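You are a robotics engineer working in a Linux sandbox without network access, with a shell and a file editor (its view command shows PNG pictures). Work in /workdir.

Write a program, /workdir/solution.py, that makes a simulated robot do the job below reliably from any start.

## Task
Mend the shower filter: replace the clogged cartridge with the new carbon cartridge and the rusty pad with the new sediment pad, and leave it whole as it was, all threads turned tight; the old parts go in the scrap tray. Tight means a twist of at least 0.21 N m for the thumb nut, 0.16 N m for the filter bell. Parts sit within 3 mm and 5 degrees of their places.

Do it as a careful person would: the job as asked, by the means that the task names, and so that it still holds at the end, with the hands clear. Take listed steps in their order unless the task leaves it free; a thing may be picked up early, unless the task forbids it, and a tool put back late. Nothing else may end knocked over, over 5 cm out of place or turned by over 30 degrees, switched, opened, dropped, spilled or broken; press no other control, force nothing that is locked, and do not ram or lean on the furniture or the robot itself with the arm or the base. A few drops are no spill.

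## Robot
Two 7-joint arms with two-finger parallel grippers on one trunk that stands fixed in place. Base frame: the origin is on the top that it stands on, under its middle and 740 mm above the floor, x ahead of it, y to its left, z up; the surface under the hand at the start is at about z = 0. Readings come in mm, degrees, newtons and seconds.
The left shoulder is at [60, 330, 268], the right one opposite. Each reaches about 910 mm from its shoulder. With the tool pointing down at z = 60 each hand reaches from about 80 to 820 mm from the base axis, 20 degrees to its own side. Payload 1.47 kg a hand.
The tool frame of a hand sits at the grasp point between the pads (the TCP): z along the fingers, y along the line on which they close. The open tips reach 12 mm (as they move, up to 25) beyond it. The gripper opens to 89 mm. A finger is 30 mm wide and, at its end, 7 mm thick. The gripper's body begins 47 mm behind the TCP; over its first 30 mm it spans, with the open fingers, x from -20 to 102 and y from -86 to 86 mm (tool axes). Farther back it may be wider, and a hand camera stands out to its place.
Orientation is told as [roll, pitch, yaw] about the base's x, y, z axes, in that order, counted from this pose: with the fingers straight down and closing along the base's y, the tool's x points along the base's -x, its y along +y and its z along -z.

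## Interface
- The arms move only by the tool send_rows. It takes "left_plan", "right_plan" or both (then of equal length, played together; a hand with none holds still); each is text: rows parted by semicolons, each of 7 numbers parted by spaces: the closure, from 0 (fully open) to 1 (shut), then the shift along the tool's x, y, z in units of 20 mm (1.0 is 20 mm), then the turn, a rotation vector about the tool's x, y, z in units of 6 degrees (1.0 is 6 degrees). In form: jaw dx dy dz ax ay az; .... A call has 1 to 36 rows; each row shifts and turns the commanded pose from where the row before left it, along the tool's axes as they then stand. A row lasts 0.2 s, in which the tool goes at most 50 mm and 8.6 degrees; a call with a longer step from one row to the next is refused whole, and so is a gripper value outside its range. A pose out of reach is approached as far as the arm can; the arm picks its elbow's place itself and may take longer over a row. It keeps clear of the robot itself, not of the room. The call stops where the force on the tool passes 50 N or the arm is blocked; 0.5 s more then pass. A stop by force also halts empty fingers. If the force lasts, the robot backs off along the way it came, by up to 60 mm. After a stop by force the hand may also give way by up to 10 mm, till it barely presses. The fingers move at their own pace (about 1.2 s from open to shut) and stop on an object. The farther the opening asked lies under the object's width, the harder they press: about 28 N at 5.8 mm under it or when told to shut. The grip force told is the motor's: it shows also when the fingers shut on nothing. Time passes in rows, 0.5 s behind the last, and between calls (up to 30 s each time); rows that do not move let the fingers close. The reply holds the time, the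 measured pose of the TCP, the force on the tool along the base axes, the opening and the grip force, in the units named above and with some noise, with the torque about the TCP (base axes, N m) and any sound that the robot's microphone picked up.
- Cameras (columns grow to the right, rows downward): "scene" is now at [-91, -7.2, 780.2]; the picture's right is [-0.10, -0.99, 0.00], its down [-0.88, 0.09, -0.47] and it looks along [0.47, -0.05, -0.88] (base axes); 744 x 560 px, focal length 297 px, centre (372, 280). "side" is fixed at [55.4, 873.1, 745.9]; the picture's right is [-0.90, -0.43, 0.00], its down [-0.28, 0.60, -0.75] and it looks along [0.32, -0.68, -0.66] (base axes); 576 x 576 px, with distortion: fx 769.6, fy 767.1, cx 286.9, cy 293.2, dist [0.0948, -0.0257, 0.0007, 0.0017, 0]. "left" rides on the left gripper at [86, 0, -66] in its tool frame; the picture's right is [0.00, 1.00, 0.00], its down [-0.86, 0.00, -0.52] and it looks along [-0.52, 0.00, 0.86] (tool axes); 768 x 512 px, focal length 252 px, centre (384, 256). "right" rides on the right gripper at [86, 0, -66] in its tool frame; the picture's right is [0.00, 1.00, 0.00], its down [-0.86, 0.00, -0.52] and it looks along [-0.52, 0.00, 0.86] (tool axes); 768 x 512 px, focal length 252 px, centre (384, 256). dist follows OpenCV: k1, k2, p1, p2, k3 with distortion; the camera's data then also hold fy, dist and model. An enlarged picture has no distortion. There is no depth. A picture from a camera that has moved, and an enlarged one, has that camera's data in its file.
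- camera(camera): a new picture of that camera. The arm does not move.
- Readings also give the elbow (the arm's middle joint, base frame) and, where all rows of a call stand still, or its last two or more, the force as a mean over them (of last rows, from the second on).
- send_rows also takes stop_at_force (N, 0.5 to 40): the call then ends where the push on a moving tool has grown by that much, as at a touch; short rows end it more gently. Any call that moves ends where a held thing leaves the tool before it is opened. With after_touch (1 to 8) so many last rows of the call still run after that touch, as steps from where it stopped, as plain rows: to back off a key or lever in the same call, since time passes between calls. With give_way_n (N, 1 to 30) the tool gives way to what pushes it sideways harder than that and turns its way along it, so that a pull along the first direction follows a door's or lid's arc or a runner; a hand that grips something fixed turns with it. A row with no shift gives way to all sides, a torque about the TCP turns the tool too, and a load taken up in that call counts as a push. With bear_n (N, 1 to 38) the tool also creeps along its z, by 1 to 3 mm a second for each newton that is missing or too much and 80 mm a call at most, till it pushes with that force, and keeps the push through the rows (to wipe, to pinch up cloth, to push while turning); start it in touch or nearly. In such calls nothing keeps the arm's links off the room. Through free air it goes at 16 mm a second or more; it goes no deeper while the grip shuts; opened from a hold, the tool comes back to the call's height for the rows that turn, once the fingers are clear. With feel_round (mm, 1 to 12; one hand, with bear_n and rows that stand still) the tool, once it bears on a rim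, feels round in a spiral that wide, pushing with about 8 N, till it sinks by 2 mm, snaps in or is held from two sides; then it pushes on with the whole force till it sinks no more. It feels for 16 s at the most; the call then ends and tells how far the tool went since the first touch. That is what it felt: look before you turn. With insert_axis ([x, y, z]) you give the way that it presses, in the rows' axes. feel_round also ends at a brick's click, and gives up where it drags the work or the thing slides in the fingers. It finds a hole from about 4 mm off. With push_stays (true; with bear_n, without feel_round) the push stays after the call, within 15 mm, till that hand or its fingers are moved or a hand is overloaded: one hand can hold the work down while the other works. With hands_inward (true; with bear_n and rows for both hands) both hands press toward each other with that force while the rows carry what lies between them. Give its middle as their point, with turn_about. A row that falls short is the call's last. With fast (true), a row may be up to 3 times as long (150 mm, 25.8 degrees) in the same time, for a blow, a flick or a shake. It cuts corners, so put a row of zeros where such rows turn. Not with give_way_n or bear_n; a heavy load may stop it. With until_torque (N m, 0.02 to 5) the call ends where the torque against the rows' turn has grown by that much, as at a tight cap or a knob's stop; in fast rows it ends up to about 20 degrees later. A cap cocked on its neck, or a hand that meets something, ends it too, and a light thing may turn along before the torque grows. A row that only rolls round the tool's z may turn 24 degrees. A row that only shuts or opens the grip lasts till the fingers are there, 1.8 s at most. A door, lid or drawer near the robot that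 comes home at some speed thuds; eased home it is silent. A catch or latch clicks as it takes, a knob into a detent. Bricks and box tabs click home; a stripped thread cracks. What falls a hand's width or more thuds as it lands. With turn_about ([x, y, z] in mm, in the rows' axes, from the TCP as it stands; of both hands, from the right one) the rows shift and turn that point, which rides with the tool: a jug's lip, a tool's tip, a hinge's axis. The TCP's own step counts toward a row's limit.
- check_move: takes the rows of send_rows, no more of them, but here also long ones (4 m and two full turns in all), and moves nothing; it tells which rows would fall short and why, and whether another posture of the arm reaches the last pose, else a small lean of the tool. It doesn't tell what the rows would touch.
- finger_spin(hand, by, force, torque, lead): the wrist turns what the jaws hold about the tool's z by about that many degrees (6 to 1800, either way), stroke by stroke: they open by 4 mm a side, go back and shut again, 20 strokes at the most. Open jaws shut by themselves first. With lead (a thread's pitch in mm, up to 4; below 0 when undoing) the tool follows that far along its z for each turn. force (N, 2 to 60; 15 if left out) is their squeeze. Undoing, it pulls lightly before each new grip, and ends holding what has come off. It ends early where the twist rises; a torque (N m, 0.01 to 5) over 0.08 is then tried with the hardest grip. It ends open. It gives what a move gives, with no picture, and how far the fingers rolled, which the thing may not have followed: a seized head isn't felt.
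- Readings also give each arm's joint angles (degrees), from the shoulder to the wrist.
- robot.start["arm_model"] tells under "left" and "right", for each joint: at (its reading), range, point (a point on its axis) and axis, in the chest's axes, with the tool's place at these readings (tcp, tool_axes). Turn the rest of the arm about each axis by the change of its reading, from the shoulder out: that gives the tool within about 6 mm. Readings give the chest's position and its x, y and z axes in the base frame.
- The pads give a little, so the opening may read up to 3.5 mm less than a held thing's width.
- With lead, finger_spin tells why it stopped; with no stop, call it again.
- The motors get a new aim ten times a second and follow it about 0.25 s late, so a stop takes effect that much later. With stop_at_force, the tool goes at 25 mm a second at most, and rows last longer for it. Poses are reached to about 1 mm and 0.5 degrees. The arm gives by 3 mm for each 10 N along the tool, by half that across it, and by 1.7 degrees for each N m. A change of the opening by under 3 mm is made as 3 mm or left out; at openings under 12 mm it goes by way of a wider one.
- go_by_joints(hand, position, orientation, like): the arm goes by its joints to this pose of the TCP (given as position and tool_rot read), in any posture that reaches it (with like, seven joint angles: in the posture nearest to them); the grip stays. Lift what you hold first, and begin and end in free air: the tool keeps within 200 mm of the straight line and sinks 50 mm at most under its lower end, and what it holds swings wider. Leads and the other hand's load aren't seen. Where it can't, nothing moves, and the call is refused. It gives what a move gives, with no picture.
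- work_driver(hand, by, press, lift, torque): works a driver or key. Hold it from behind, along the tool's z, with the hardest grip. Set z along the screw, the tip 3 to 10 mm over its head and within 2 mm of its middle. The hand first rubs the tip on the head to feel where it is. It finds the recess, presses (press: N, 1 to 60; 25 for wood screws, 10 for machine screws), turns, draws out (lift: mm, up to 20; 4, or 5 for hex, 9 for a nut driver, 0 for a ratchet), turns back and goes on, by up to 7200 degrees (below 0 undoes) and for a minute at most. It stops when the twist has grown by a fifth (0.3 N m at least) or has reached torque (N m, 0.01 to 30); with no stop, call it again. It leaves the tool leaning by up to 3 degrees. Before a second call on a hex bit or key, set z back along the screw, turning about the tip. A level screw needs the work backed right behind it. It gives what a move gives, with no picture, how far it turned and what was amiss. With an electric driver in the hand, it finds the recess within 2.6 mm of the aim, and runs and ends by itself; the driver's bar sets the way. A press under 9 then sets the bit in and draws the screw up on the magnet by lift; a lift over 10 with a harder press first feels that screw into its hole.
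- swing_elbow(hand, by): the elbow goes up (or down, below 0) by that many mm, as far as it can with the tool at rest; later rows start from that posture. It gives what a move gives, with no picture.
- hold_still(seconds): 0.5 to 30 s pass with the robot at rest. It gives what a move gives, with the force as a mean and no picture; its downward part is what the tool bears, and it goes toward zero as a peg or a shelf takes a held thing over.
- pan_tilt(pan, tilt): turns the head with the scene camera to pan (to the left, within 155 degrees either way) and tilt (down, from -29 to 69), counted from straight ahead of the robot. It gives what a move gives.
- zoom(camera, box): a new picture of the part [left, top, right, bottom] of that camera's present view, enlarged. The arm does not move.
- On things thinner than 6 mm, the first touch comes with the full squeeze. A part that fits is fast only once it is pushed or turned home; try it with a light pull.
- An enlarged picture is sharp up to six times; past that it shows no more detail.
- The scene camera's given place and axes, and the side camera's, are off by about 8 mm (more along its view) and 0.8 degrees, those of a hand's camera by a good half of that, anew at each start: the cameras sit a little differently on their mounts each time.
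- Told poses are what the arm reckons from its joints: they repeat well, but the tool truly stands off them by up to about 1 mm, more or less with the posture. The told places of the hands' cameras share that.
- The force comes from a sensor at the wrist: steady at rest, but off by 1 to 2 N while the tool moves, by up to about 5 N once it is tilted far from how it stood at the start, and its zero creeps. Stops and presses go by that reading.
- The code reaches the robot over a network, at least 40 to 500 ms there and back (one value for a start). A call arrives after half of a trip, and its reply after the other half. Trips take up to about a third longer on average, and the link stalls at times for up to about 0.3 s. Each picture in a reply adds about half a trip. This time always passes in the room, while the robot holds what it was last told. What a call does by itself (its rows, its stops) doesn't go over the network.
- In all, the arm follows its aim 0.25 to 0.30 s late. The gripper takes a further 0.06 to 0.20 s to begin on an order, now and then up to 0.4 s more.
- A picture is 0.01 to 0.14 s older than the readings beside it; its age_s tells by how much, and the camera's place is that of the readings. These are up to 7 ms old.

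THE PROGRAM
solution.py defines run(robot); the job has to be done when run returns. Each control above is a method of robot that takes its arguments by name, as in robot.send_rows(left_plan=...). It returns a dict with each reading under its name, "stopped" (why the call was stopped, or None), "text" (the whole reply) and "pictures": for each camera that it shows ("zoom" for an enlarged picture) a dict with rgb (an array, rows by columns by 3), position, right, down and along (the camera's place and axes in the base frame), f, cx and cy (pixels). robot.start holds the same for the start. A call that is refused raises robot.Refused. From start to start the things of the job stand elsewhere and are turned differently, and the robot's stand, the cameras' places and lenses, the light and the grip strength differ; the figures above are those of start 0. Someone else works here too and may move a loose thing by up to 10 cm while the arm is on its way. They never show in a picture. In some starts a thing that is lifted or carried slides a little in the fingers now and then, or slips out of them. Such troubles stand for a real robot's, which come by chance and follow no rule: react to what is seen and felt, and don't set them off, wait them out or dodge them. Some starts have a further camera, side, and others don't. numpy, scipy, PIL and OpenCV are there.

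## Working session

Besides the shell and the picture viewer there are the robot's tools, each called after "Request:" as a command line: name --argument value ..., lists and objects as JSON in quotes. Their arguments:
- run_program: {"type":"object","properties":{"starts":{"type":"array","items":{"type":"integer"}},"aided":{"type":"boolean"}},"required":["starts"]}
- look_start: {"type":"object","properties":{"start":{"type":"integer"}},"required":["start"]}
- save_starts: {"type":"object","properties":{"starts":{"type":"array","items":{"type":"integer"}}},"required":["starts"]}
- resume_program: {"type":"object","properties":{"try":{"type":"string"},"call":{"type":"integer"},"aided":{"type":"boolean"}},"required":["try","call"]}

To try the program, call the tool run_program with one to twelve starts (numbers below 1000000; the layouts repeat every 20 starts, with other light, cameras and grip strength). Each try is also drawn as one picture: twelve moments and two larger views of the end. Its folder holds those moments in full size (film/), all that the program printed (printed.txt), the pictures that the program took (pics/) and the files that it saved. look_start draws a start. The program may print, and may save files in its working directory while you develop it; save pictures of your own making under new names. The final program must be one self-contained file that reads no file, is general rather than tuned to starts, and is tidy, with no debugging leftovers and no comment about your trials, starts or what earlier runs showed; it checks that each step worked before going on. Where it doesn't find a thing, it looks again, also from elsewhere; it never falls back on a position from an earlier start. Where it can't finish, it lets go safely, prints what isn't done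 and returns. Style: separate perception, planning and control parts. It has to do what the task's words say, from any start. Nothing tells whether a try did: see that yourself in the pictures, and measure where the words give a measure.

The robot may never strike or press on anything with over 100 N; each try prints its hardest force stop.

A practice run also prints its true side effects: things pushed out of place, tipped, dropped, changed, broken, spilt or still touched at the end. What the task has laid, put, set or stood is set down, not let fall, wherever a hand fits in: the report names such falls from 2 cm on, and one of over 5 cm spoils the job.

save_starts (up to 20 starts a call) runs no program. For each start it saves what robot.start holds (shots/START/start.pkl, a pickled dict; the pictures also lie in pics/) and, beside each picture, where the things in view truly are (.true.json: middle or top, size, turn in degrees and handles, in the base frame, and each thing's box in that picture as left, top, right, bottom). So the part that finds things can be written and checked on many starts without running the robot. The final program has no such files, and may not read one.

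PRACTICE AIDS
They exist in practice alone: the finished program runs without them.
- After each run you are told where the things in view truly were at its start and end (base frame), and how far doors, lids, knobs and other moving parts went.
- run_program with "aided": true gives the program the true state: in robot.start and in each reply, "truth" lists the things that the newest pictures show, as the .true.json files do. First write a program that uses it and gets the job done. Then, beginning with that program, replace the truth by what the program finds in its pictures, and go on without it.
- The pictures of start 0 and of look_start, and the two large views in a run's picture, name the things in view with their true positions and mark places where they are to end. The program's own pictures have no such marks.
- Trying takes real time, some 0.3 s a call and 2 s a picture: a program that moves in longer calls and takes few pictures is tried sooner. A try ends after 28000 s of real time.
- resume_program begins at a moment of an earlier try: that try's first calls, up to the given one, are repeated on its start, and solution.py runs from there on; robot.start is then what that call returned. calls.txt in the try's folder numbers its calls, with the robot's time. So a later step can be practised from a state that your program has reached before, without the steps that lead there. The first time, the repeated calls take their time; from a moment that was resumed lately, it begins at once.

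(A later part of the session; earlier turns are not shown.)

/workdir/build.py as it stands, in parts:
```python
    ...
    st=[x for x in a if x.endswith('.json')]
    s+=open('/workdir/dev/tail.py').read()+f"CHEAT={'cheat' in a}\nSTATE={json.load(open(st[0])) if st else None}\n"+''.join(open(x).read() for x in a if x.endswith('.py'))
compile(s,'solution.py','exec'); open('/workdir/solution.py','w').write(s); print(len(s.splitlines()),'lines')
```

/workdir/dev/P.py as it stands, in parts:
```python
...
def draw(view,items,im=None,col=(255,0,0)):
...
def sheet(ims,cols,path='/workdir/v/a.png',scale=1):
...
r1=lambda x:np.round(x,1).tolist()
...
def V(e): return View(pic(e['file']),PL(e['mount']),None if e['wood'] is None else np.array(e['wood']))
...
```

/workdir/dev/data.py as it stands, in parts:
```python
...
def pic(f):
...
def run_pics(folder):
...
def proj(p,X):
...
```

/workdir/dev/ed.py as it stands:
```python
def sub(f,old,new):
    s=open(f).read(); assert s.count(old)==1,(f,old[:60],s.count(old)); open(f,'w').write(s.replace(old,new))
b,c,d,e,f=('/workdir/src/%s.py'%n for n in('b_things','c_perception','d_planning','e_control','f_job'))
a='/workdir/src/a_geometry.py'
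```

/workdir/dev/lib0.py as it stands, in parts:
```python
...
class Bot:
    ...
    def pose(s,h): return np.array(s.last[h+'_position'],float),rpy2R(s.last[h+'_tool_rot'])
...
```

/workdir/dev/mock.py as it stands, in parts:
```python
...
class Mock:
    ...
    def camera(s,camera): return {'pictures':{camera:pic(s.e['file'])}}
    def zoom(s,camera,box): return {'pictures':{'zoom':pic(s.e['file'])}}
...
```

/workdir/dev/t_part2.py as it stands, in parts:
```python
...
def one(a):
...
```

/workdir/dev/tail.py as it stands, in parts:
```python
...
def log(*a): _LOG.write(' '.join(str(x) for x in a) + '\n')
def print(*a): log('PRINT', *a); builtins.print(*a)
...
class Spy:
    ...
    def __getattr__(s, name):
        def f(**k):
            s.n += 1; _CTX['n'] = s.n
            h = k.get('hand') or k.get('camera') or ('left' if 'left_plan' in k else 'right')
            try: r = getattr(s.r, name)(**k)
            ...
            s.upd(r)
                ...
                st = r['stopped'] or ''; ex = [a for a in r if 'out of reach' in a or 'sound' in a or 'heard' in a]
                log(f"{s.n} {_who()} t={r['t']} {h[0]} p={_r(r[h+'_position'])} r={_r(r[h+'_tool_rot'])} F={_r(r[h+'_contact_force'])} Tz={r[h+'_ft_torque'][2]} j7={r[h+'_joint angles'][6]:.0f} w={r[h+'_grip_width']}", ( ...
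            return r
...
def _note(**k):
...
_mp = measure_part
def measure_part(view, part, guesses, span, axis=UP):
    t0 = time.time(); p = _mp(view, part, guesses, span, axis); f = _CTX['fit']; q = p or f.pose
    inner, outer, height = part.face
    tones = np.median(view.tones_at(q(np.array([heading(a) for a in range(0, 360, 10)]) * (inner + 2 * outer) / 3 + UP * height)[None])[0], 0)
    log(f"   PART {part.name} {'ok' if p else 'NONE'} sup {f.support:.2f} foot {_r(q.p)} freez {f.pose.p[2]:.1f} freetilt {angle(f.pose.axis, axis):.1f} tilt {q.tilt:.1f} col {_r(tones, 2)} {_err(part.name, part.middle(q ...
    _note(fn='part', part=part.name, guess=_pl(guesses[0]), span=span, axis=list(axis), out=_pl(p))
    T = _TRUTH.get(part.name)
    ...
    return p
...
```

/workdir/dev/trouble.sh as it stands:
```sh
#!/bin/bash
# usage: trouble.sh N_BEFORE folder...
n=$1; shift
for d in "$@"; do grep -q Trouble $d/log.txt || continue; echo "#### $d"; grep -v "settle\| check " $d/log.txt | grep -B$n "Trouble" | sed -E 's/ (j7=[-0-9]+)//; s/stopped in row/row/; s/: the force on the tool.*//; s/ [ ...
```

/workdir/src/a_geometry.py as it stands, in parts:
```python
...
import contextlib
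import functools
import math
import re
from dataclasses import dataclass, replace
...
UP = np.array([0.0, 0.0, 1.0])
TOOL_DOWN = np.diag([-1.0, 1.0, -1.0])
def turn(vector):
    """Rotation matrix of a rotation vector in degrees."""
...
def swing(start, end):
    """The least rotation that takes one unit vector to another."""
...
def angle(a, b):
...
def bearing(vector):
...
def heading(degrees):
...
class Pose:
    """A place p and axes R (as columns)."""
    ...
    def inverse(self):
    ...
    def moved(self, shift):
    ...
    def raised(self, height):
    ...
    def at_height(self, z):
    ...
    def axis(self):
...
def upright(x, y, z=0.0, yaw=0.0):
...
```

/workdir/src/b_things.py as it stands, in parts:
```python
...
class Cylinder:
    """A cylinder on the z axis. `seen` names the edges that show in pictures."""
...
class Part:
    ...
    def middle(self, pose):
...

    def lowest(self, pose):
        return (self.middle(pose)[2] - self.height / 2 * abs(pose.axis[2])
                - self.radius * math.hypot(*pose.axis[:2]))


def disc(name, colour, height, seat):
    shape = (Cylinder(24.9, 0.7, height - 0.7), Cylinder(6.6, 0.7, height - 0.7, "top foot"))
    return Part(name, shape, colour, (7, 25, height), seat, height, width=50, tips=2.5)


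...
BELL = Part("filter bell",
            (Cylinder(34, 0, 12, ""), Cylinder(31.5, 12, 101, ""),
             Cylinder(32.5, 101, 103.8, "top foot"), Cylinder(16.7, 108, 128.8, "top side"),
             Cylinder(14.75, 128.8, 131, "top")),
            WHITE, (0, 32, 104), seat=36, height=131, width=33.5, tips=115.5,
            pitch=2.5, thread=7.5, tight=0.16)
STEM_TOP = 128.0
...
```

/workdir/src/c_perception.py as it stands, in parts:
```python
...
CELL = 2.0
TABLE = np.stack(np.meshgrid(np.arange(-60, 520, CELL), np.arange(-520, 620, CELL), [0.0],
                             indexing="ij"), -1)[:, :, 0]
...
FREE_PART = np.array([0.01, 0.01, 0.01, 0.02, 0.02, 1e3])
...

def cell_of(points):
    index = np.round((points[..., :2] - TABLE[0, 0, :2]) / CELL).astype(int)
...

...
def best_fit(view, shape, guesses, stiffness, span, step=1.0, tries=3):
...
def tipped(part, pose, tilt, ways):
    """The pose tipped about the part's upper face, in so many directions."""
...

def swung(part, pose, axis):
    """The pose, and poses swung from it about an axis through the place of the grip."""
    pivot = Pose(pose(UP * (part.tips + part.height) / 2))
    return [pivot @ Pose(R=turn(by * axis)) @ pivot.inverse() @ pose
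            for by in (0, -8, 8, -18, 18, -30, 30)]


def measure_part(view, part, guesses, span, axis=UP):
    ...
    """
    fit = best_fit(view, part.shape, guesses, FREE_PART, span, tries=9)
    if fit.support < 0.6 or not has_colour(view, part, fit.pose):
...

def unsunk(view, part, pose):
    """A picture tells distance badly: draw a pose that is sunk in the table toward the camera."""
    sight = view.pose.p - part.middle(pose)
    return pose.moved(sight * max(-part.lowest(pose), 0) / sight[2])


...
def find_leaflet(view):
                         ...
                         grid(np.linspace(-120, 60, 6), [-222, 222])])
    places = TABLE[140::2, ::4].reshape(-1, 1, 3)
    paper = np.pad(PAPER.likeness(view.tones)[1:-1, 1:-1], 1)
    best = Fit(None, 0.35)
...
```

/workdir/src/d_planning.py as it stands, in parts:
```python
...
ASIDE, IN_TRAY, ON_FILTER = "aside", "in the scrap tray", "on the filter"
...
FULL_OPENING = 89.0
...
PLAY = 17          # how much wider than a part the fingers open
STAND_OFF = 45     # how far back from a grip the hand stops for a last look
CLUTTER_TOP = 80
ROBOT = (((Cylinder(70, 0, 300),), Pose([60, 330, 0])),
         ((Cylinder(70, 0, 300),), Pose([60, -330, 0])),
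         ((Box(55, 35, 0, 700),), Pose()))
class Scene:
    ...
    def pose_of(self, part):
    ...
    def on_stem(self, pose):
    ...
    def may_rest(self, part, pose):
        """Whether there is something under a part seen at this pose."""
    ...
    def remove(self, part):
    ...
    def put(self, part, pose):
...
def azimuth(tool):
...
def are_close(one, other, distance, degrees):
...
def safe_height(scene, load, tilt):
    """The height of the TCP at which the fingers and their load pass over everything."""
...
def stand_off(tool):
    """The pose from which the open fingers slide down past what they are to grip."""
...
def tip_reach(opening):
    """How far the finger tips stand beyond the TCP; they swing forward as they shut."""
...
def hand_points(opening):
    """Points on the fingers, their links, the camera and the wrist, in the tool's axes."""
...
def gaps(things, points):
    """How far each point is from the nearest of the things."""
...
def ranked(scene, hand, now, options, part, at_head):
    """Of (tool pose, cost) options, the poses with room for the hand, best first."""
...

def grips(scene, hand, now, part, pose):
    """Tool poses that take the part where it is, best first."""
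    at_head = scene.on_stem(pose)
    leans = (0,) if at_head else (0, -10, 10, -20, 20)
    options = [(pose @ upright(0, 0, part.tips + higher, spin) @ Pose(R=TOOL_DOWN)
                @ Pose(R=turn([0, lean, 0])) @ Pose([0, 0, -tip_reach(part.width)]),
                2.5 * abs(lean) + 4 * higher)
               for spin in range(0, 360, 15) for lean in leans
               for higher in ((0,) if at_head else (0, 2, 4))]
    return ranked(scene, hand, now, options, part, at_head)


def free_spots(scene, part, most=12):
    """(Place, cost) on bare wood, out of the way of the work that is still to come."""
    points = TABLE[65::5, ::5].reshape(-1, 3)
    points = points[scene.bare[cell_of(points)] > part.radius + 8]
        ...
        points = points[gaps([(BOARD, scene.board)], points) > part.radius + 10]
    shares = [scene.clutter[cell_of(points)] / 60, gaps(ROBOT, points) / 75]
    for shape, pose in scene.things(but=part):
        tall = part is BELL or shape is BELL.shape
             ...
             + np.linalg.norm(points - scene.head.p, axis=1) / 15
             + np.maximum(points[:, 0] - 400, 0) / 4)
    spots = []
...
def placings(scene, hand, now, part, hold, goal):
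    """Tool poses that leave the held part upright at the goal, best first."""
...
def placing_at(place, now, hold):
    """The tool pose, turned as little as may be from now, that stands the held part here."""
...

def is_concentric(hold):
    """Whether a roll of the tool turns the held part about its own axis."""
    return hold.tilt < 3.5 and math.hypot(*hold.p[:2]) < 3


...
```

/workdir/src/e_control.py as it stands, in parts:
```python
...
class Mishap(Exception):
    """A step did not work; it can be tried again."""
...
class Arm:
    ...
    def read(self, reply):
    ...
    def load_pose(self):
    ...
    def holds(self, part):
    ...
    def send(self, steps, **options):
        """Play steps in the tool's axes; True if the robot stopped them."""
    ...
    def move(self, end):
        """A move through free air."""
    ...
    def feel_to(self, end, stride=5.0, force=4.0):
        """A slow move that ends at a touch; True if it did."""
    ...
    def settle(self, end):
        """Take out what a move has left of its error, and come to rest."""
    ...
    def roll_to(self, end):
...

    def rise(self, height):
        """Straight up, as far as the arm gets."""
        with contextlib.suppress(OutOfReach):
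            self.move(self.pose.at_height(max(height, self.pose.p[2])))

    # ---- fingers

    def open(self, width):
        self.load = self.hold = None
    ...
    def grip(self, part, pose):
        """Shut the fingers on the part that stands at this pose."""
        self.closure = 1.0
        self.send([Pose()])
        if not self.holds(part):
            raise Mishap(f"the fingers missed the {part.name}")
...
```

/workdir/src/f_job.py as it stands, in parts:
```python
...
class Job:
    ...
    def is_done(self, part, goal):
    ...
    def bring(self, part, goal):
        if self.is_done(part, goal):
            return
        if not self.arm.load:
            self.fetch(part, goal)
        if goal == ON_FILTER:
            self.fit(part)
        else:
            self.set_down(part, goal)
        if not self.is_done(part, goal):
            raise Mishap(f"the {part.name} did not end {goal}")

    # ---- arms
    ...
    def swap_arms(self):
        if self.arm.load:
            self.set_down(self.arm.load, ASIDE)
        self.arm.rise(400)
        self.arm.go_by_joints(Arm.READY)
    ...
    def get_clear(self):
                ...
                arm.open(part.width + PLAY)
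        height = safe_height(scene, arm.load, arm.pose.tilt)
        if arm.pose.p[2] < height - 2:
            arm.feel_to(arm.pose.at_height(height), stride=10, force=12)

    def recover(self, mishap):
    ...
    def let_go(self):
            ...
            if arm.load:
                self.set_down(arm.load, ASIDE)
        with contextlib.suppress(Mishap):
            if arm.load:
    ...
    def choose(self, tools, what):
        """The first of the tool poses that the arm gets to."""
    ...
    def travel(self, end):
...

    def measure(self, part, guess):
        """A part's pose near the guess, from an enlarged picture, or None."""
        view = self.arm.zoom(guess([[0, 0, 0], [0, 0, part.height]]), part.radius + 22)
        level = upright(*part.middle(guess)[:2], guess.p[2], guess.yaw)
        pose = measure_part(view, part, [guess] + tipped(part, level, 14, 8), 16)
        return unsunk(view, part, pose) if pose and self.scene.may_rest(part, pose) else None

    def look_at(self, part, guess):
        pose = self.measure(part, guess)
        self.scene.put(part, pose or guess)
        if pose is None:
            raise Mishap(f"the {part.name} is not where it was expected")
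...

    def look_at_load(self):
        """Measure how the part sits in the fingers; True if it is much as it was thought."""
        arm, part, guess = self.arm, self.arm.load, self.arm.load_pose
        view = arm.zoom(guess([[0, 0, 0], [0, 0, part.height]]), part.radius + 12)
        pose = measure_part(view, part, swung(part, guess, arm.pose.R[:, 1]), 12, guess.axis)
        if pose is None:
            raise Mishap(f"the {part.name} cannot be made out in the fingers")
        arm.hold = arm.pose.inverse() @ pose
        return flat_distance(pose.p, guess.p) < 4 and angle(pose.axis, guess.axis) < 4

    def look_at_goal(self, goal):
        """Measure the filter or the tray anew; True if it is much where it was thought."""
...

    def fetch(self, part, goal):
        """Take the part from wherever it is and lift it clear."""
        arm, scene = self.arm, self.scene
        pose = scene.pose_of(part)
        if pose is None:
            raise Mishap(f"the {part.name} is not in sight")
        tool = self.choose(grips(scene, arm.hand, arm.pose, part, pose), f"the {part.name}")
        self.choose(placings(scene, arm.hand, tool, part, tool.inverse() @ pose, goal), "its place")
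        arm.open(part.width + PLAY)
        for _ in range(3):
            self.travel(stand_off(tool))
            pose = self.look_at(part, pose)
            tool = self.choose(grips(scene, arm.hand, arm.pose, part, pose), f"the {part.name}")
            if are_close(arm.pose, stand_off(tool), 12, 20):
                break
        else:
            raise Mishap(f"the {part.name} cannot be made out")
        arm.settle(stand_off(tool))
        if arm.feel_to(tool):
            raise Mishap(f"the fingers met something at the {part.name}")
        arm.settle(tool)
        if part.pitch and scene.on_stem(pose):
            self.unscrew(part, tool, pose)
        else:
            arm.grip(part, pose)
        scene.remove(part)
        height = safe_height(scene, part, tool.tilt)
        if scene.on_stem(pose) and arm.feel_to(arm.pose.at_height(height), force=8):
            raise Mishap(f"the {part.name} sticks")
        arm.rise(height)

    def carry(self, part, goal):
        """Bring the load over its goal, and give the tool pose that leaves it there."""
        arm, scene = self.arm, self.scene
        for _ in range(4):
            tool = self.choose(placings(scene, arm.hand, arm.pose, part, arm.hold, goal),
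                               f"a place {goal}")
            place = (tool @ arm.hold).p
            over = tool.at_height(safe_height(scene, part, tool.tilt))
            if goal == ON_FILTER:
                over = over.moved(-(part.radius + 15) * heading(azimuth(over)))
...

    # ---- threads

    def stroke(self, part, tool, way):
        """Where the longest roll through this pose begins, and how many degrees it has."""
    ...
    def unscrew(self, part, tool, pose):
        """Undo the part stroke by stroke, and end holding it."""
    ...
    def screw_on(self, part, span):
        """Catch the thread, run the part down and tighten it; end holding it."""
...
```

```bash
cd /workdir && python - <<'E'
exec(open('/workdir/dev/P.py').read())
ims=[]
es=run_pics('runs/018_start126')
for e in es:
    if e['n'] in (95,) or ('calibrate' in e['tag'] and 'zoom' in e['tag'] and len(ims)<3) : ims.append(pic(e['file'])['rgb'][...,:3]); print(e['n'],e['tag'])
for e in es:
    if 105<e['n']<128 and 'zoom' in e['tag'] and 'search_part' in e['tag']:
        p=pic(e['file']); u=proj(p,[126,230,73])
        if 100<u[0]<668 and 60<u[1]<450 and len(ims)<6: ims.append(p['rgb'][...,:3]); print(e['n'],e['tag'],u)
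sheet(ims,3,scale=0.7)
E
```

```text
12 begin/survey/calibrate/search_head/zoom
16 begin/survey/calibrate/zoom
19 begin/survey/calibrate/zoom
95 set_down/carry/look_at_load/zoom
109 recover/survey/search_part/measure/zoom [245.92441151 274.73584431]
122 recover/survey/search_part/measure/zoom [344.52105815 166.85720249]
```

View /workdir/v/a.png

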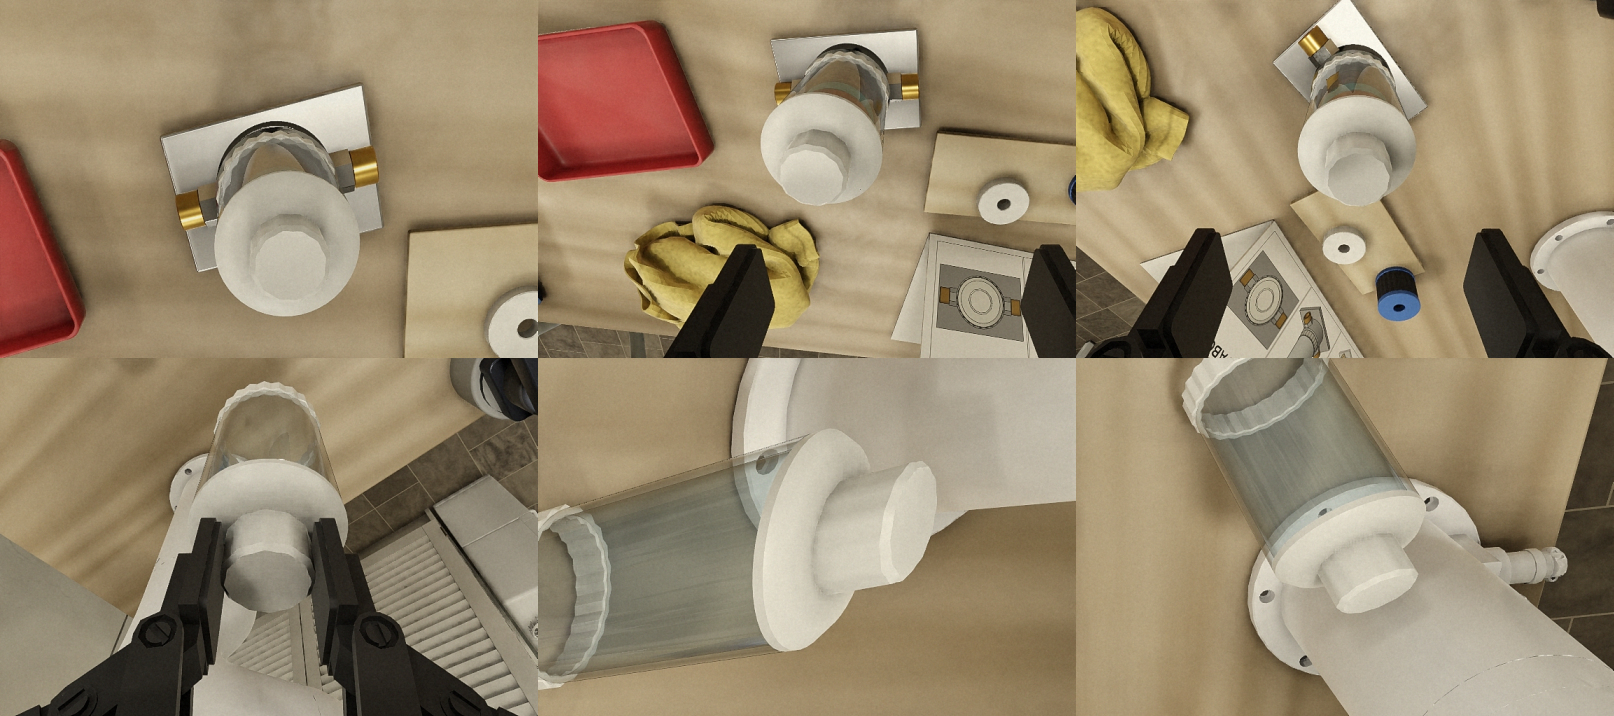

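```bash
cd /workdir && cp -r src src_018 && python - <<'E'
exec(open('/workdir/dev/P.py').read())
es={e['n']:e for e in run_pics('runs/018_start126')}
def grounded(view, part, pose):
    sight = view.pose.p - part.middle(pose)
    return pose.moved(sight * -part.lowest(pose) / sight[2])
ims=[]
for n in (109,122):
    v=V(es[n])
    ax=turn(34*heading(107+90))@UP
    g=Pose(np.array([126,230,73])-65.5*ax,swing(UP,ax))
    f=best_fit(v,BELL.shape,tipped(BELL,g,6,6),FREE_PART,10,tries=6); print(f.support,r1(BELL.middle(f.pose)),f.pose.tilt)
    im=draw(v,[(BELL.shape,f.pose)])
    im=draw(v,[((Cylinder(16.7,110,114,'top foot'),),f.pose)],im,(0,0,255))
    im=draw(v,[((Cylinder(34,0,12,'top foot'),Cylinder(31.5,12,101,'side')),f.pose)],im,(0,160,0))
    ims.append(im)
sheet(ims,2)
E
```

```text
0.8795797 [127.6, 229.1, 71.9] 33.7156058098412
0.87722445 [128.5, 228.4, 73.4] 34.13422482976026
```

View /workdir/v/a.png

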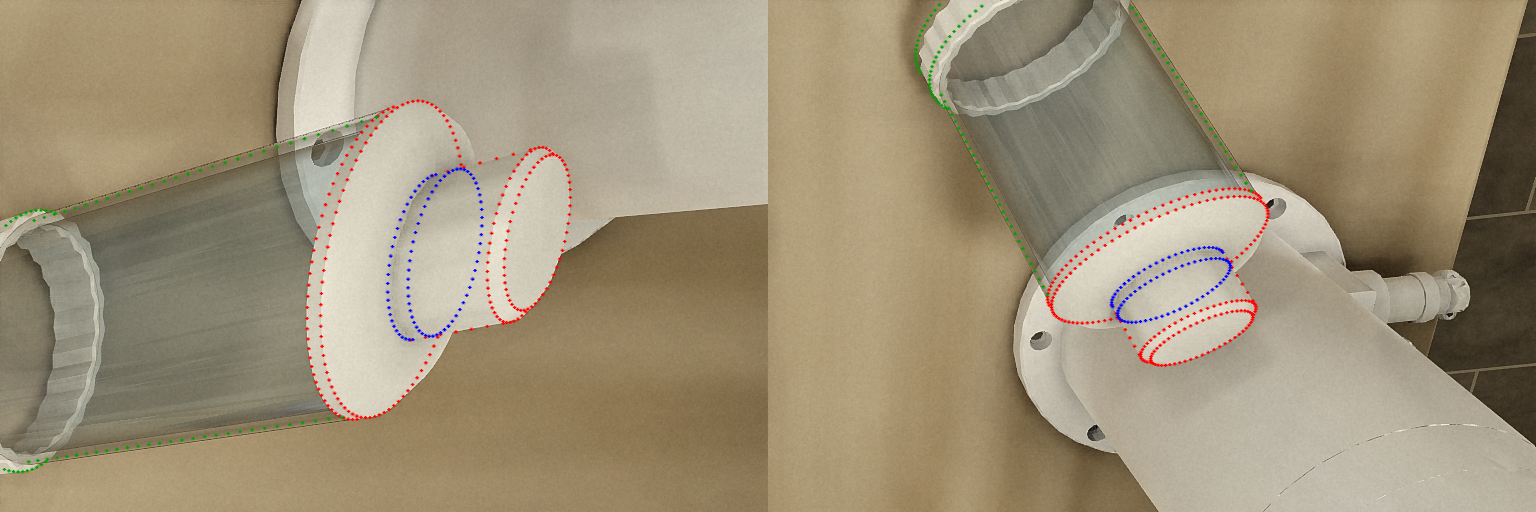

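```bash
cd /workdir && sed -n 605,621p runs/018_start127/log.txt | cut -c1-200; dev/trouble.sh 3 runs/018_start127 | head -12 | cut -c1-200; grep -h "caught" runs/01[34]*/printed.txt | sort | uniq -c
```

```text
593 fetch/settle t=666.0 l p=[154.2,109.9,78.5] r=[0.1,0.0,120.2] F=[0.3,0.3,-0.5] Tz=0.01 j7=40 w=66.8  
594 fetch/feel_to t=668.7 l p=[154.5,110.1,32.4] r=[-0.4,0.1,119.7] F=[0.4,0.5,-0.4] Tz=0.01 j7=42 w=66.8  
595 fetch/settle t=669.7 l p=[153.3,110.2,32.7] r=[0.3,0.2,119.7] F=[0.4,0.3,0.0] Tz=0.01 j7=41 w=66.8  
596 fetch/settle t=670.8 l p=[153.6,109.8,32.7] r=[0.0,-0.2,120.2] F=[0.3,0.5,-0.3] Tz=0.01 j7=42 w=66.8  
597 fetch/grip t=672.8 l p=[153.7,109.7,32.8] r=[0.0,-0.2,120.2] F=[0.5,0.3,0.0] Tz=0.01 j7=42 w=49.2  
598 fetch/rise/move t=674.4 l p=[152.8,110.4,180.0] r=[-0.1,-0.2,120.2] F=[0.3,0.5,-0.5] Tz=0.01 j7=38 w=49.2  
600 fit/carry/travel/move t=676.1 l p=[100.4,-75.8,180.7] r=[0.2,0.0,100.3] F=[0.1,0.5,-0.5] Tz=0.01 j7=19 w=49.2  
601 fit/carry/travel/settle t=677.2 l p=[99.3,-74.7,180.6] r=[0.1,-0.4,100.3] F=[0.4,0.4,-0.3] Tz=0.01 j7=19 w=49.2  
602 zoom fit/carry/look_at_goal/zoom
   HEAD ok sup 0.91 p [106.9,-113.9,0.0] top [106.6,-113.9,128.0] yaw 72.4 tilt 0.14 err [0.8,0.1,0.0] Ttilt 0 Tyaw -108.0
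603 zoom fit/carry/look_at_load/zoom
   PART new sediment pad ok sup 0.94 foot [99.3,-74.4,155.3] freez 155.0 freetilt 0.6 tilt 0.2 col [-0.07,0.11,-0.2] err [0.3,-0.4,-0.7] Ttilt 0 Tyaw -143.0 0.2s
604 fit/move t=678.7 l p=[107.2,-113.8,180.2] r=[-0.2,0.0,100.4] F=[0.6,0.3,-0.7] Tz=0.01 j7=8 w=49.2  
605 fit/move t=679.5 l p=[105.6,-113.6,162.0] r=[-0.1,-0.1,100.3] F=[0.2,0.4,-0.4] Tz=0.01 j7=4 w=49.2  
606 fit/settle t=680.6 l p=[106.4,-113.8,160.8] r=[-0.1,-0.1,100.3] F=[0.4,0.4,-0.2] Tz=0.02 j7=3 w=49.2  
607 fit/lower/feel_to t=682.7 l p=[106.5,-114.4,136.9] r=[0.3,-0.3,100.3] F=[0.1,0.3,-0.2] Tz=0.0 j7=-3 w=49.2 STOP stopped in row 6 (left hand): the force on the tool changed by as much as was asked;
PRINT Trouble: the new sediment pad caught on its way down.
#### runs/018_start127
303 fetch/feel_to t=397.9 l p=[106.8,-114.2,89.5] r=[0.1,-0.3,90.9] F=[0.1,0.4,-0.2] Tz=0.01 w=66.8  
304 fetch/grip t=399.9 l p=[107.0,-114.2,89.7] r=[-0.1,-0.1,91.3] F=[0.2,0.7,-0.1] Tz=0.0 w=50.0  
305 fetch/feel_to t=404.9 l p=[106.4,-113.9,197.5] r=[-0.1,0.0,91.3] F=[0.2,0.5,-1.2] Tz=-0.01 w=50.0  
PRINT Trouble: the left arm cannot reach a place in the scrap tray.
--
   PART clogged cartridge ok sup 0.96 foot [209.3,-159.7,0.9] freez 1.1 freetilt 0.2 tilt 0.0 col [0.04,-0.09,-0.08] err [-0.7,-0.7,0.9] Ttilt 0 Tyaw -48.0
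   BOARD ok sup 0.87 p [195.7,139.9,-0.0] yaw -0.7 err [-1.3,-0.1,-0.0] Ttilt 0 Tyaw -91.0
==== clogged cartridge -> in the scrap tray (call 415)
PRINT Trouble: the right arm cannot reach its place.
--
604 fit/move t=678.7 l p=[107.2,-113.8,180.2] r=[-0.2,0.0,100.4] F=[0.6,0.3,-0.7] Tz=0.01 w=49.2  
      1 Trouble: the filter bell caught on its way down.
      1 Trouble: the new carbon cartridge caught on its way down.
```

```bash
cd /workdir && python - <<'E'
exec(open('dev/ed.py').read())
# ---- things
sub(b,'''    def lowest(self, pose):
        return (self.middle(pose)[2] - self.height / 2 * abs(pose.axis[2])
                - self.radius * math.hypot(*pose.axis[:2]))
''','''    def lowest(self, pose):
        return min(pose(UP * z)[2] - solid.radius * math.hypot(*pose.axis[:2])
                   for solid in self.shape for z in (solid.foot, solid.top))

    @property
    def bulk(self):
        """The middle of what shows of it."""
        return Pose(UP * np.mean([(s.foot + s.top) / 2 for s in self.shape if s.seen]))
''')
# ---- perception
sub(c,'''TABLE = np.stack(np.meshgrid(np.arange(-60, 520, CELL),''','''TABLE = np.stack(np.meshgrid(np.arange(-200, 520, CELL),''')
sub(c,'''    places = TABLE[140::2, ::4].reshape(-1, 1, 3)
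''','''    places = table_from(220)[::2, ::4].reshape(-1, 1, 3)
''')
sub(c,'''def cell_of(points):''','''def table_from(x):
    return TABLE[TABLE[:, 0, 0] >= x]


def cell_of(points):''')
sub(c,'''def swung(part, pose, axis):
    """The pose, and poses swung from it about an axis through the place of the grip."""
    pivot = Pose(pose(UP * (part.tips + part.height) / 2))
    return [pivot @ Pose(R=turn(by * axis)) @ pivot.inverse() @ pose
            for by in (0, -8, 8, -18, 18, -30, 30)]
''','''def toppled(view, part, pose):
    """Poses, leaning or lying on the table, in which the part shows where this pose has it."""
    bulk = (pose @ part.bulk).p
    return [grounded(view, part, Pose(bulk, turn(tilt * heading(way))) @ part.bulk.inverse())
            for tilt in (30, 50, 70, 90) for way in range(0, 360, 18)]


def slipped(part, pose, axis):
    """The pose, and what it may become by sliding down or swinging about the grip's axis."""
    pivot = Pose(pose(UP * (part.tips + part.height) / 2))
    swung = [pivot @ Pose(R=turn(by * axis)) @ pivot.inverse() @ pose
             for by in (0, -8, 8, -18, 18, -30, 30, -45, 45)]
    return swung + [other.raised(-by) for other in swung[:3] for by in (6, 12, 18)]
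''')
sub(c,'''def unsunk(view, part, pose):
    """A picture tells distance badly: draw a pose that is sunk in the table toward the camera."""
    sight = view.pose.p - part.middle(pose)
    return pose.moved(sight * max(-part.lowest(pose), 0) / sight[2])
''','''def grounded(view, part, pose):
    """The pose drawn along the line of sight till the part touches the table."""
    sight = view.pose.p - (pose @ part.bulk).p
    return pose.moved(-sight * part.lowest(pose) / sight[2])
''')
# ---- planning
sub(d,'''    points = TABLE[65::5, ::5].reshape(-1, 3)''','''    points = table_from(70)[::5, ::5].reshape(-1, 3)''')
sub(d,'''def grips(scene, hand, now, part, pose):
    """Tool poses that take the part where it is, best first."""
    at_head = scene.on_stem(pose)
    leans = (0,) if at_head else (0, -10, 10, -20, 20)
    options = [(pose @ upright(0, 0, part.tips + higher, spin) @ Pose(R=TOOL_DOWN)
                @ Pose(R=turn([0, lean, 0])) @ Pose([0, 0, -tip_reach(part.width)]),
                2.5 * abs(lean) + 4 * higher)
               for spin in range(0, 360, 15) for lean in leans
               for higher in ((0,) if at_head else (0, 2, 4))]
    return ranked(scene, hand, now, options, part, at_head)
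''','''def grip_on(part, lean, higher):
    """The tool in the part's axes. Fingers that lean hold the part near their lower corner."""
    return (Pose(UP * (part.tips + higher), TOOL_DOWN @ turn([0, lean, 0]))
            @ Pose([np.clip(lean / 4, -12, 12), 0, -tip_reach(part.width)]))


def grips(scene, hand, now, part, pose):
    """Tool poses that take the part where it is and could stand it upright, best first."""
    at_head = scene.on_stem(pose)
    most = 0 if at_head else SLIGHT_LEAN if pose.tilt < SLIGHT_LEAN else 90
    options = []
    for lean, higher in itertools.product(LEANS, (0,) if at_head else (0, 3)):
        grip = grip_on(part, lean, higher)
        if abs(lean) <= most and grip(hand_points(part.width))[:, 2].min() > 1.2:
            tools = [pose @ upright(0, 0, yaw=spin) @ grip for spin in range(0, 360, 15)]
            options += [(tool, 2.5 * abs(lean) + 4 * higher + (tool.tilt / 6) ** 2)
                        for tool in tools if angle(tool.axis, -UP) < 70]
    return ranked(scene, hand, now, options, part, at_head)
''')
sub(d,'''CLUTTER_TOP = 80
''','''LEANS = (0, -10, 10, -20, 20, -32, 32, -45, 45, -62, 62)    # of the tool from a part's axis
SLIGHT_LEAN = 25
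CLUTTER_TOP = 80
''')
sub(d,'''def is_concentric(hold):
    """Whether a roll of the tool turns the held part about its own axis."""
    return hold.tilt < 3.5 and math.hypot(*hold.p[:2]) < 3
''','''def next_stop(part, hold, goal):
    """The goal, or aside for a new grip if the part sits too askew in the fingers for it."""
    if goal == ON_FILTER and part.pitch:
        return goal if hold.tilt < 3.5 and math.hypot(*hold.p[:2]) < 3 else ASIDE
    return goal if hold.tilt < SLIGHT_LEAN else ASIDE
''')
sub(d,'''    shares = [scene.clutter[cell_of(points)] / 60, gaps(ROBOT, points) / 75]
''','''    shares = [scene.clutter[cell_of(points)] / 60, gaps(ROBOT, points) / (75 + part.height / 2)]
''')
sub(d,'''             + np.maximum(points[:, 0] - 400, 0) / 4)''','''             + np.maximum(abs(points[:, 0] - 270) - 130, 0) / 4)''')
sub(a,'''import functools
''','''import functools
import itertools
''')
# ---- control
sub(e,'''        self.closure = 1.0
        self.send([Pose()])
        if not self.holds(part):''','''        self.closure = 1 - (part.width - SQUEEZE) / FULL_OPENING
        self.send([Pose()])
        if not self.holds(part):''')
sub(d,'''STAND_OFF = 45 ''','''SQUEEZE = 8        # how much narrower they are told to shut: the full force, and no snapping to
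STAND_OFF = 45 ''')
sub(e,'''    def rise(self, height):
        """Straight up, as far as the arm gets."""
        with contextlib.suppress(OutOfReach):
            self.move(self.pose.at_height(max(height, self.pose.p[2])))
''','''    def rise(self, height):
        """Straight up; where the arm falls short, on toward the middle of the table."""
        with contextlib.suppress(OutOfReach):
            return self.move(self.pose.at_height(max(height, self.pose.p[2])))
        with contextlib.suppress(OutOfReach):
            inward = heading(bearing([300, 0, 0] - self.pose.p))
            self.feel_to(self.pose.moved(50 * inward).at_height(height), stride=10)
''')
E
grep -n "unsunk\|swung\|is_concentric" src/*.py dev/*.py
```

```text
src/c_perception.py:205:    swung = [pivot @ Pose(R=turn(by * axis)) @ pivot.inverse() @ pose
src/c_perception.py:207:    return swung + [other.raised(-by) for other in swung[:3] for by in (6, 12, 18)]
src/f_job.py:224:        return unsunk(view, part, pose) if pose and self.scene.may_rest(part, pose) else None
src/f_job.py:237:        pose = measure_part(view, part, swung(part, guess, arm.pose.R[:, 1]), 12, guess.axis)
src/f_job.py:334:        if part.pitch and not is_concentric(arm.hold):
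dev/t_part2.py:7:        R=Rotation.from_euler('xyz',e['r'],degrees=True).as_matrix()@TOOL_DOWN; p=measure_part(v,part,swung(part,g,R[:,1]),12,axis)
dev/t_part2.py:9:        level=upright(*part.middle(g)[:2],g.p[2],g.yaw); p=measure_part(v,part,[g]+tipped(part,level,14,8),16); p=p and unsunk(v,part,p)
```

```bash
cd /workdir && python - <<'E'
exec(open('dev/ed.py').read())
sub(b,'''        return min(pose(UP * z)[2] - solid.radius * math.hypot(*pose.axis[:2])
                   for solid in self.shape for z in (solid.foot, solid.top))
''','''        return (self.middle(pose)[2] - self.height / 2 * abs(pose.axis[2])
                - self.radius * math.hypot(*pose.axis[:2]))
''')
sub(c,'np.arange(-200, 520, CELL)','np.arange(-60, 520, CELL)')
sub(f,'''        if self.is_done(part, goal):
            return
        if not self.arm.load:
            self.fetch(part, goal)
        if goal == ON_FILTER:
            self.fit(part)
        else:
            self.set_down(part, goal)
        if not self.is_done(part, goal):
            raise Mishap(f"the {part.name} did not end {goal}")
''','''        """Take the part to its goal, by way of a new grip where it needs one."""
        for _ in range(3):
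            if not self.is_done(part, goal):
                if not self.arm.load:
                    self.fetch(part, goal)
                self.deliver(goal)
        if not self.is_done(part, goal):
            raise Mishap(f"the {part.name} did not end {goal}")
''')
sub(f,'''            self.set_down(self.arm.load, ASIDE)
        self.arm.rise(400)''','''            self.deliver(ASIDE)
        self.arm.rise(400)''')
sub(f,'''                self.set_down(arm.load, ASIDE)
''','''                self.deliver(ASIDE)
''')
sub(f,'''        height = safe_height(scene, arm.load, arm.pose.tilt)
        if arm.pose.p[2] < height - 2:
            arm.feel_to(arm.pose.at_height(height), stride=10, force=12)
''','''        arm.rise(safe_height(scene, arm.load, arm.pose.tilt), force=12)
''')
sub(e,'''    def rise(self, height):
        """Straight up; where the arm falls short, on toward the middle of the table."""
        with contextlib.suppress(OutOfReach):
            return self.move(self.pose.at_height(max(height, self.pose.p[2])))
        with contextlib.suppress(OutOfReach):
            inward = heading(bearing([300, 0, 0] - self.pose.p))
            self.feel_to(self.pose.moved(50 * inward).at_height(height), stride=10)
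''','''    def rise(self, height, force=None):
        """Go up, by feel if a force is given; where the arm falls short, inward as well."""
        for inward in (0, 50):
            end = self.pose.moved(inward * heading(bearing(MIDDLE - self.pose.p)))
            with contextlib.suppress(OutOfReach):
                if self.pose.p[2] > height - 2:
                    return
                if not force and not inward:
                    self.move(end.at_height(height))
                elif self.feel_to(end.at_height(height), force=force or 4):
                    raise Mishap("the hand is held back on its way up")
''')
sub(d,'''CLUTTER_TOP = 80
''','''CLUTTER_TOP = 80
MIDDLE = np.array([270.0, 0.0, 0.0])    # of the room that the arms work in
''')
sub(d,'''np.maximum(abs(points[:, 0] - 270) - 130, 0) / 4)''','''np.maximum(abs(points[:, 0] - MIDDLE[0]) - 130, 0) / 4)''')
s=open(f).read()
i=s.index('    def measure(self, part, guess):'); j=s.index('    def look_at(self, part, guess):')
s=s[:i]+'''    def measure(self, part, guess):
        """A part's pose near the guess, from an enlarged picture, or None."""
        view = self.arm.zoom(guess([[0, 0, 0], [0, 0, part.height]]), part.radius + 22)
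        level = upright(*part.middle(guess)[:2], guess.p[2], guess.yaw)
        pose = (measure_part(view, part, [guess] + tipped(part, level, 14, 8), 16)
                or measure_part(view, part, toppled(view, part, guess), 24, step=2.0))
        if pose is None or not self.scene.may_rest(part, pose):
            return None
        return grounded(view, part, pose) if part.lowest(pose) < 0 else pose

'''+s[j:]
i=s.index('    def look_at_load(self):'); j=s.index('    def look_at_goal(self, goal):')
s=s[:i]+'''    def look_at_load(self):
        """Measure how the part sits in the fingers; False if it cannot be made out."""
        arm, part, guess = self.arm, self.arm.load, self.arm.load_pose
        view = arm.zoom(guess([[0, 0, -8], [0, 0, part.height]]), part.radius + 12)
        pose = measure_part(view, part, slipped(part, guess, arm.pose.R[:, 1]), 12, guess.axis)
        if pose:
            arm.hold = arm.pose.inverse() @ pose
        return bool(pose)

'''+s[j:]
i=s.index('    def fetch(self, part, goal):'); j=s.index('    # ---- threads')
s=s[:i]+'''    def fetch(self, part, goal):
        """Take the part from wherever it is and lift it clear."""
        arm, scene = self.arm, self.scene
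        pose = scene.pose_of(part)
        if pose is None:
            raise Mishap(f"the {part.name} is not in sight")
        tool = self.choose(grips(scene, arm.hand, arm.pose, part, pose), f"the {part.name}")
        hold = tool.inverse() @ pose
        stop = next_stop(part, hold, goal)
        self.choose(placings(scene, arm.hand, tool, part, hold, stop), f"a place {stop}")
        arm.open(part.width + PLAY)
        for _ in range(3):
            self.travel(stand_off(tool))
            pose = self.look_at(part, pose)
            tool = self.choose(grips(scene, arm.hand, arm.pose, part, pose), f"the {part.name}")
            if are_close(arm.pose, stand_off(tool), 12, 20):
                break
        else:
            raise Mishap(f"the {part.name} cannot be made out")
        arm.settle(stand_off(tool))
        if arm.feel_to(tool):
            raise Mishap(f"the fingers met something at the {part.name}")
        arm.settle(tool)
        if part.pitch and scene.on_stem(pose):
            self.unscrew(part, tool, pose)
        else:
            arm.grip(part, pose)
        scene.remove(part)
        arm.rise(safe_height(scene, part, tool.tilt), force=8 if scene.on_stem(pose) else None)

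    def deliver(self, goal):
        """Leave the load at its goal, or aside if it sits badly in the fingers."""
        stop, place = self.carry(goal)
        if stop == ON_FILTER:
            self.fit()
        else:
            self.set_down(place)
        self.release()

    def carry(self, goal):
        """Bring the load over its next stop; give that stop and the place for its foot."""
        arm, scene, part = self.arm, self.scene, self.arm.load
        for _ in range(5):
            hold = arm.hold
            stop = next_stop(part, hold, goal)
            tool = self.choose(placings(scene, arm.hand, arm.pose, part, hold, stop),
                               f"a place {stop}")
            over = tool.at_height(safe_height(scene, part, tool.tilt))
            if stop == ON_FILTER:
                over = over.moved(-(part.radius + 15) * heading(azimuth(over)))
            self.travel(over)
            if not self.look_at_goal(stop):
                continue
            if not self.look_at_load() and stop == ON_FILTER:
                goal = ASIDE
            if next_stop(part, arm.hold, goal) == stop and are_close(hold, arm.hold, 25, 6):
                return stop, (tool @ hold).p
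        raise Mishap(f"the {part.name} or its place keeps shifting")

    def lower(self, place, slack):
        """Let the load down till it touches; True if it got within the slack of the place.

        An early touch may come of its having slid in the fingers, so that is looked into.
        """
        arm = self.arm
        tool = placing_at(place, arm.pose, arm.hold)
        if not arm.feel_to(tool.raised(6)):
            arm.feel_to(tool.raised(-5), stride=1.5, force=3)
        if arm.load_pose.p[2] > place[2] + slack and not self.look_at_load():
            slack += arm.load.height - arm.load.tips
        return arm.load_pose.p[2] <= place[2] + slack

    def set_down(self, place):
        arm = self.arm
        arm.move(placing_at(place, arm.pose, arm.hold).at_height(arm.pose.p[2]))
        if not self.lower(place, slack=6):
            raise Mishap(f"something is under the {arm.load.name}")

    def fit(self):
        """Slide the load onto the stem, and screw it on if it has a thread."""
        arm, part = self.arm, self.arm.load
        place = np.r_[self.scene.head(UP * STEM_TOP)[:2], part.seat + part.thread]
        tool = placing_at(place, arm.pose, arm.hold)
        arm.move(tool.at_height(arm.pose.p[2]))
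        if part.pitch:
            start, span = self.stroke(part, tool, +1)
            arm.roll_to(start.at_height(arm.pose.p[2]))
        foot = STEM_TOP + 8
        for _ in range(4):
            entry = placing_at([*place[:2], foot], arm.pose, arm.hold)
            arm.move(entry)
            arm.settle(entry)
            if self.lower(place, slack=3):
                break
            foot = arm.load_pose.p[2] + 5
        else:
            raise Mishap(f"the {part.name} catches on its way down")
        if part.pitch:
            self.screw_on(part, span)

    def release(self):
        """Open, draw back and see where the part has come to stand."""
        arm, part, pose = self.arm, self.arm.load, self.arm.load_pose
        self.scene.put(part, pose)
        arm.open(part.width + PLAY)
        arm.move(stand_off(arm.pose))
        arm.send([Pose()])
        self.look_at(part, pose)

'''+s[j:]
open(f,'w').write(s)
sub(c,'def measure_part(view, part, guesses, span, axis=UP):','def measure_part(view, part, guesses, span, axis=UP, step=1.0):')
sub(c,'fit = best_fit(view, part.shape, guesses, FREE_PART, span, tries=9)','fit = best_fit(view, part.shape, guesses, FREE_PART, span, step, tries=9)')
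sub('dev/tail.py','''def measure_part(view, part, guesses, span, axis=UP):
    t0 = time.time(); p = _mp(view, part, guesses, span, axis)''','''def measure_part(view, part, guesses, span, axis=UP, step=1.0):
    t0 = time.time(); p = _mp(view, part, guesses, span, axis, step)''')
sub('dev/tail.py','''log(f"   PART {part.name}''','''log(f"   {'PART' if step == 1 else 'TOPPLED'} {part.name}''')
sub('dev/tail.py',"_note(fn='part', part","_note(fn='part' if step == 1 else 'toppled', part")
sub('dev/tail.py','''w={r[h+'_grip_width']}"''','''w={r[h+'_grip_width']}/{r[h+'_grip_force']:.0f}"''')
E
cat dev/t_part2.py; cat dev/mock.py | head -60
```

```text
exec(open('/workdir/dev/P.py').read())
from multiprocessing import Pool
def one(a):
    d,e,c=a; part=PARTS[c['part']]; T=e['truth'].get(part.name); v=V(e); g=PL(c['guess']); axis=np.array(c['axis'])
    if not T or np.linalg.norm(part.middle(g)-T['centre'])>15: return None
    if 'look_at_load' in e['tag']:
        R=Rotation.from_euler('xyz',e['r'],degrees=True).as_matrix()@TOOL_DOWN; p=measure_part(v,part,swung(part,g,R[:,1]),12,axis)
    else:
        level=upright(*part.middle(g)[:2],g.p[2],g.yaw); p=measure_part(v,part,[g]+tipped(part,level,14,8),16); p=p and unsunk(v,part,p)
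    far=np.linalg.norm(v.pose.p-T['centre'])>280
    return (d[-7:],e['n'],part.name,far,T['tilt'],None if p is None else (round(p.tilt,1),r1(part.middle(p)-T['centre'])))
L=[x for pat in sys.argv[1:] for x in calls(pat,'part')]
cv2.setNumThreads(1)
with Pool(os.cpu_count()) as P_: R=[r for r in P_.map(one,L) if r]
print(len(R),'cpus',os.cpu_count())
for far in (False,True):
    ok=[r for r in R if r[3]==far and r[5]]; print('far',far,len(ok),'none',[r[:3] for r in R if r[3]==far and not r[5]][:12])
    E=np.array([[math.hypot(*r[5][1][:2]),abs(r[5][1][2]),abs(r[5][0]-r[4])] for r in ok]); print(r1(np.percentile(E,[50,95,100],axis=0)))
    for r,e_ in zip(ok,E):
        if e_[0]>(5 if far else 2) or e_[1]>(7 if far else 2.2) or e_[2]>(6 if far else 2.5): print('  ',r)
exec(open('/workdir/dev/P.py').read())
class Mock:
    class Refused(Exception): pass
    def __init__(s,folder):
        s.e=[e for e in run_pics(folder) if e['tag']=='over'][0]; s.T=s.e['truth']; s.P={'left':tool_down([365,140,372],180),'right':tool_down([365,-140,322],180)}; s.w=89; s.tz=0; s.n=0; s.cnt=0; s.start=s.rep()
    def rep(s,stop=None):
        r={'stopped':stop}
        for h,p in s.P.items(): r.update({h+'_position':p.p,h+'_tool_rot':Rotation.from_matrix(p.R@TOOL_DOWN).as_euler('xyz',degrees=True),h+'_grip_width':s.w,h+'_ft_torque':[0,0,s.tz]})
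        return r
    def send_rows(s,**k):
        h='left' if 'left_plan' in k else 'right'; rows=np.array([[float(v) for v in r.split()] for r in k[h+'_plan'].split(';')]); s.n+=1; assert len(rows)<=36
        for r in rows:
            assert np.linalg.norm(r[1:4])*20<=50 and (np.linalg.norm(r[4:])*6<=8.6 or (abs(r[4:6]).max()==0 and abs(r[6])<=4)),r
            s.P[h]=s.P[h]@Pose(r[1:4]*20,turn(r[4:]*6))
        s.w=89*(1-r[0]) if r[0]<1 else job.to_do[0][0].width; s.tz=0.3 if 'give_way_n' in k else 0
        stop=None
        if k.get('stop_at_force')==4 and len(rows)==5 and rows[0][3]==-0.05: s.cnt+=1; stop='x' if s.cnt%3 or job.to_do[0][1]==ON_FILTER else None
        if 'until_torque' in k and 'bear_n' not in k: stop='x'
        if k.get('stop_at_force')==3: s.P[h]=s.P[h].raised(4); stop='x'
        return s.rep(stop)
    def check_move(s,**k): return {}
    def go_by_joints(s,hand,position,orientation,like): s.P[hand]=tool_down(position,orientation[2]+180); return s.rep()
    def camera(s,camera): return {'pictures':{camera:pic(s.e['file'])}}
    def zoom(s,camera,box): return {'pictures':{'zoom':pic(s.e['file'])}}
def find_head(v,n,sp): T=m.T['filter head']; return upright(*T['centre'][:2],0,T['yaw'])
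def calibrate(*a): return Pose()
def measure_head(v,st,g): return g
def measure_part(v,part,g,span,axis=UP): return g[0]
_mt=measure_tray
def measure_tray(v,g,span=14): return g
ims=[]
for d in sorted(glob.glob('runs/01[02]_start*')):
    if not os.path.exists(d+'/meta.json'): continue
    t0=time.time(); m=Mock(d); job=Job(m); spots={}
    rel=job.release
    def release(part):
        p=job.arm.load_pose; spots.setdefault(part,p); rel(part)
    job.release=release; job.run(); print(d,m.n,round(time.time()-t0,1),{k.name[-4:]:r1(v.p[:2]) for k,v in spots.items() if v.p[2]<20})
    v=View(pic(m.e['file']),Pose()); top=sample(v.rgb,v.project(TABLE)); top[job.scene.bare==0]*=.6; top[job.scene.clutter==0]*=[1,.5,1]; top=np.ascontiguousarray(top.clip(0,255).astype(np.uint8))
        if p.p[2]<20: i,j=cell_of(p.p); cv2.circle(top,(int(j),int(i)),int(k.radius/2),(0,255,0),2)
    ims.append(top)
sheet(ims,3)
```

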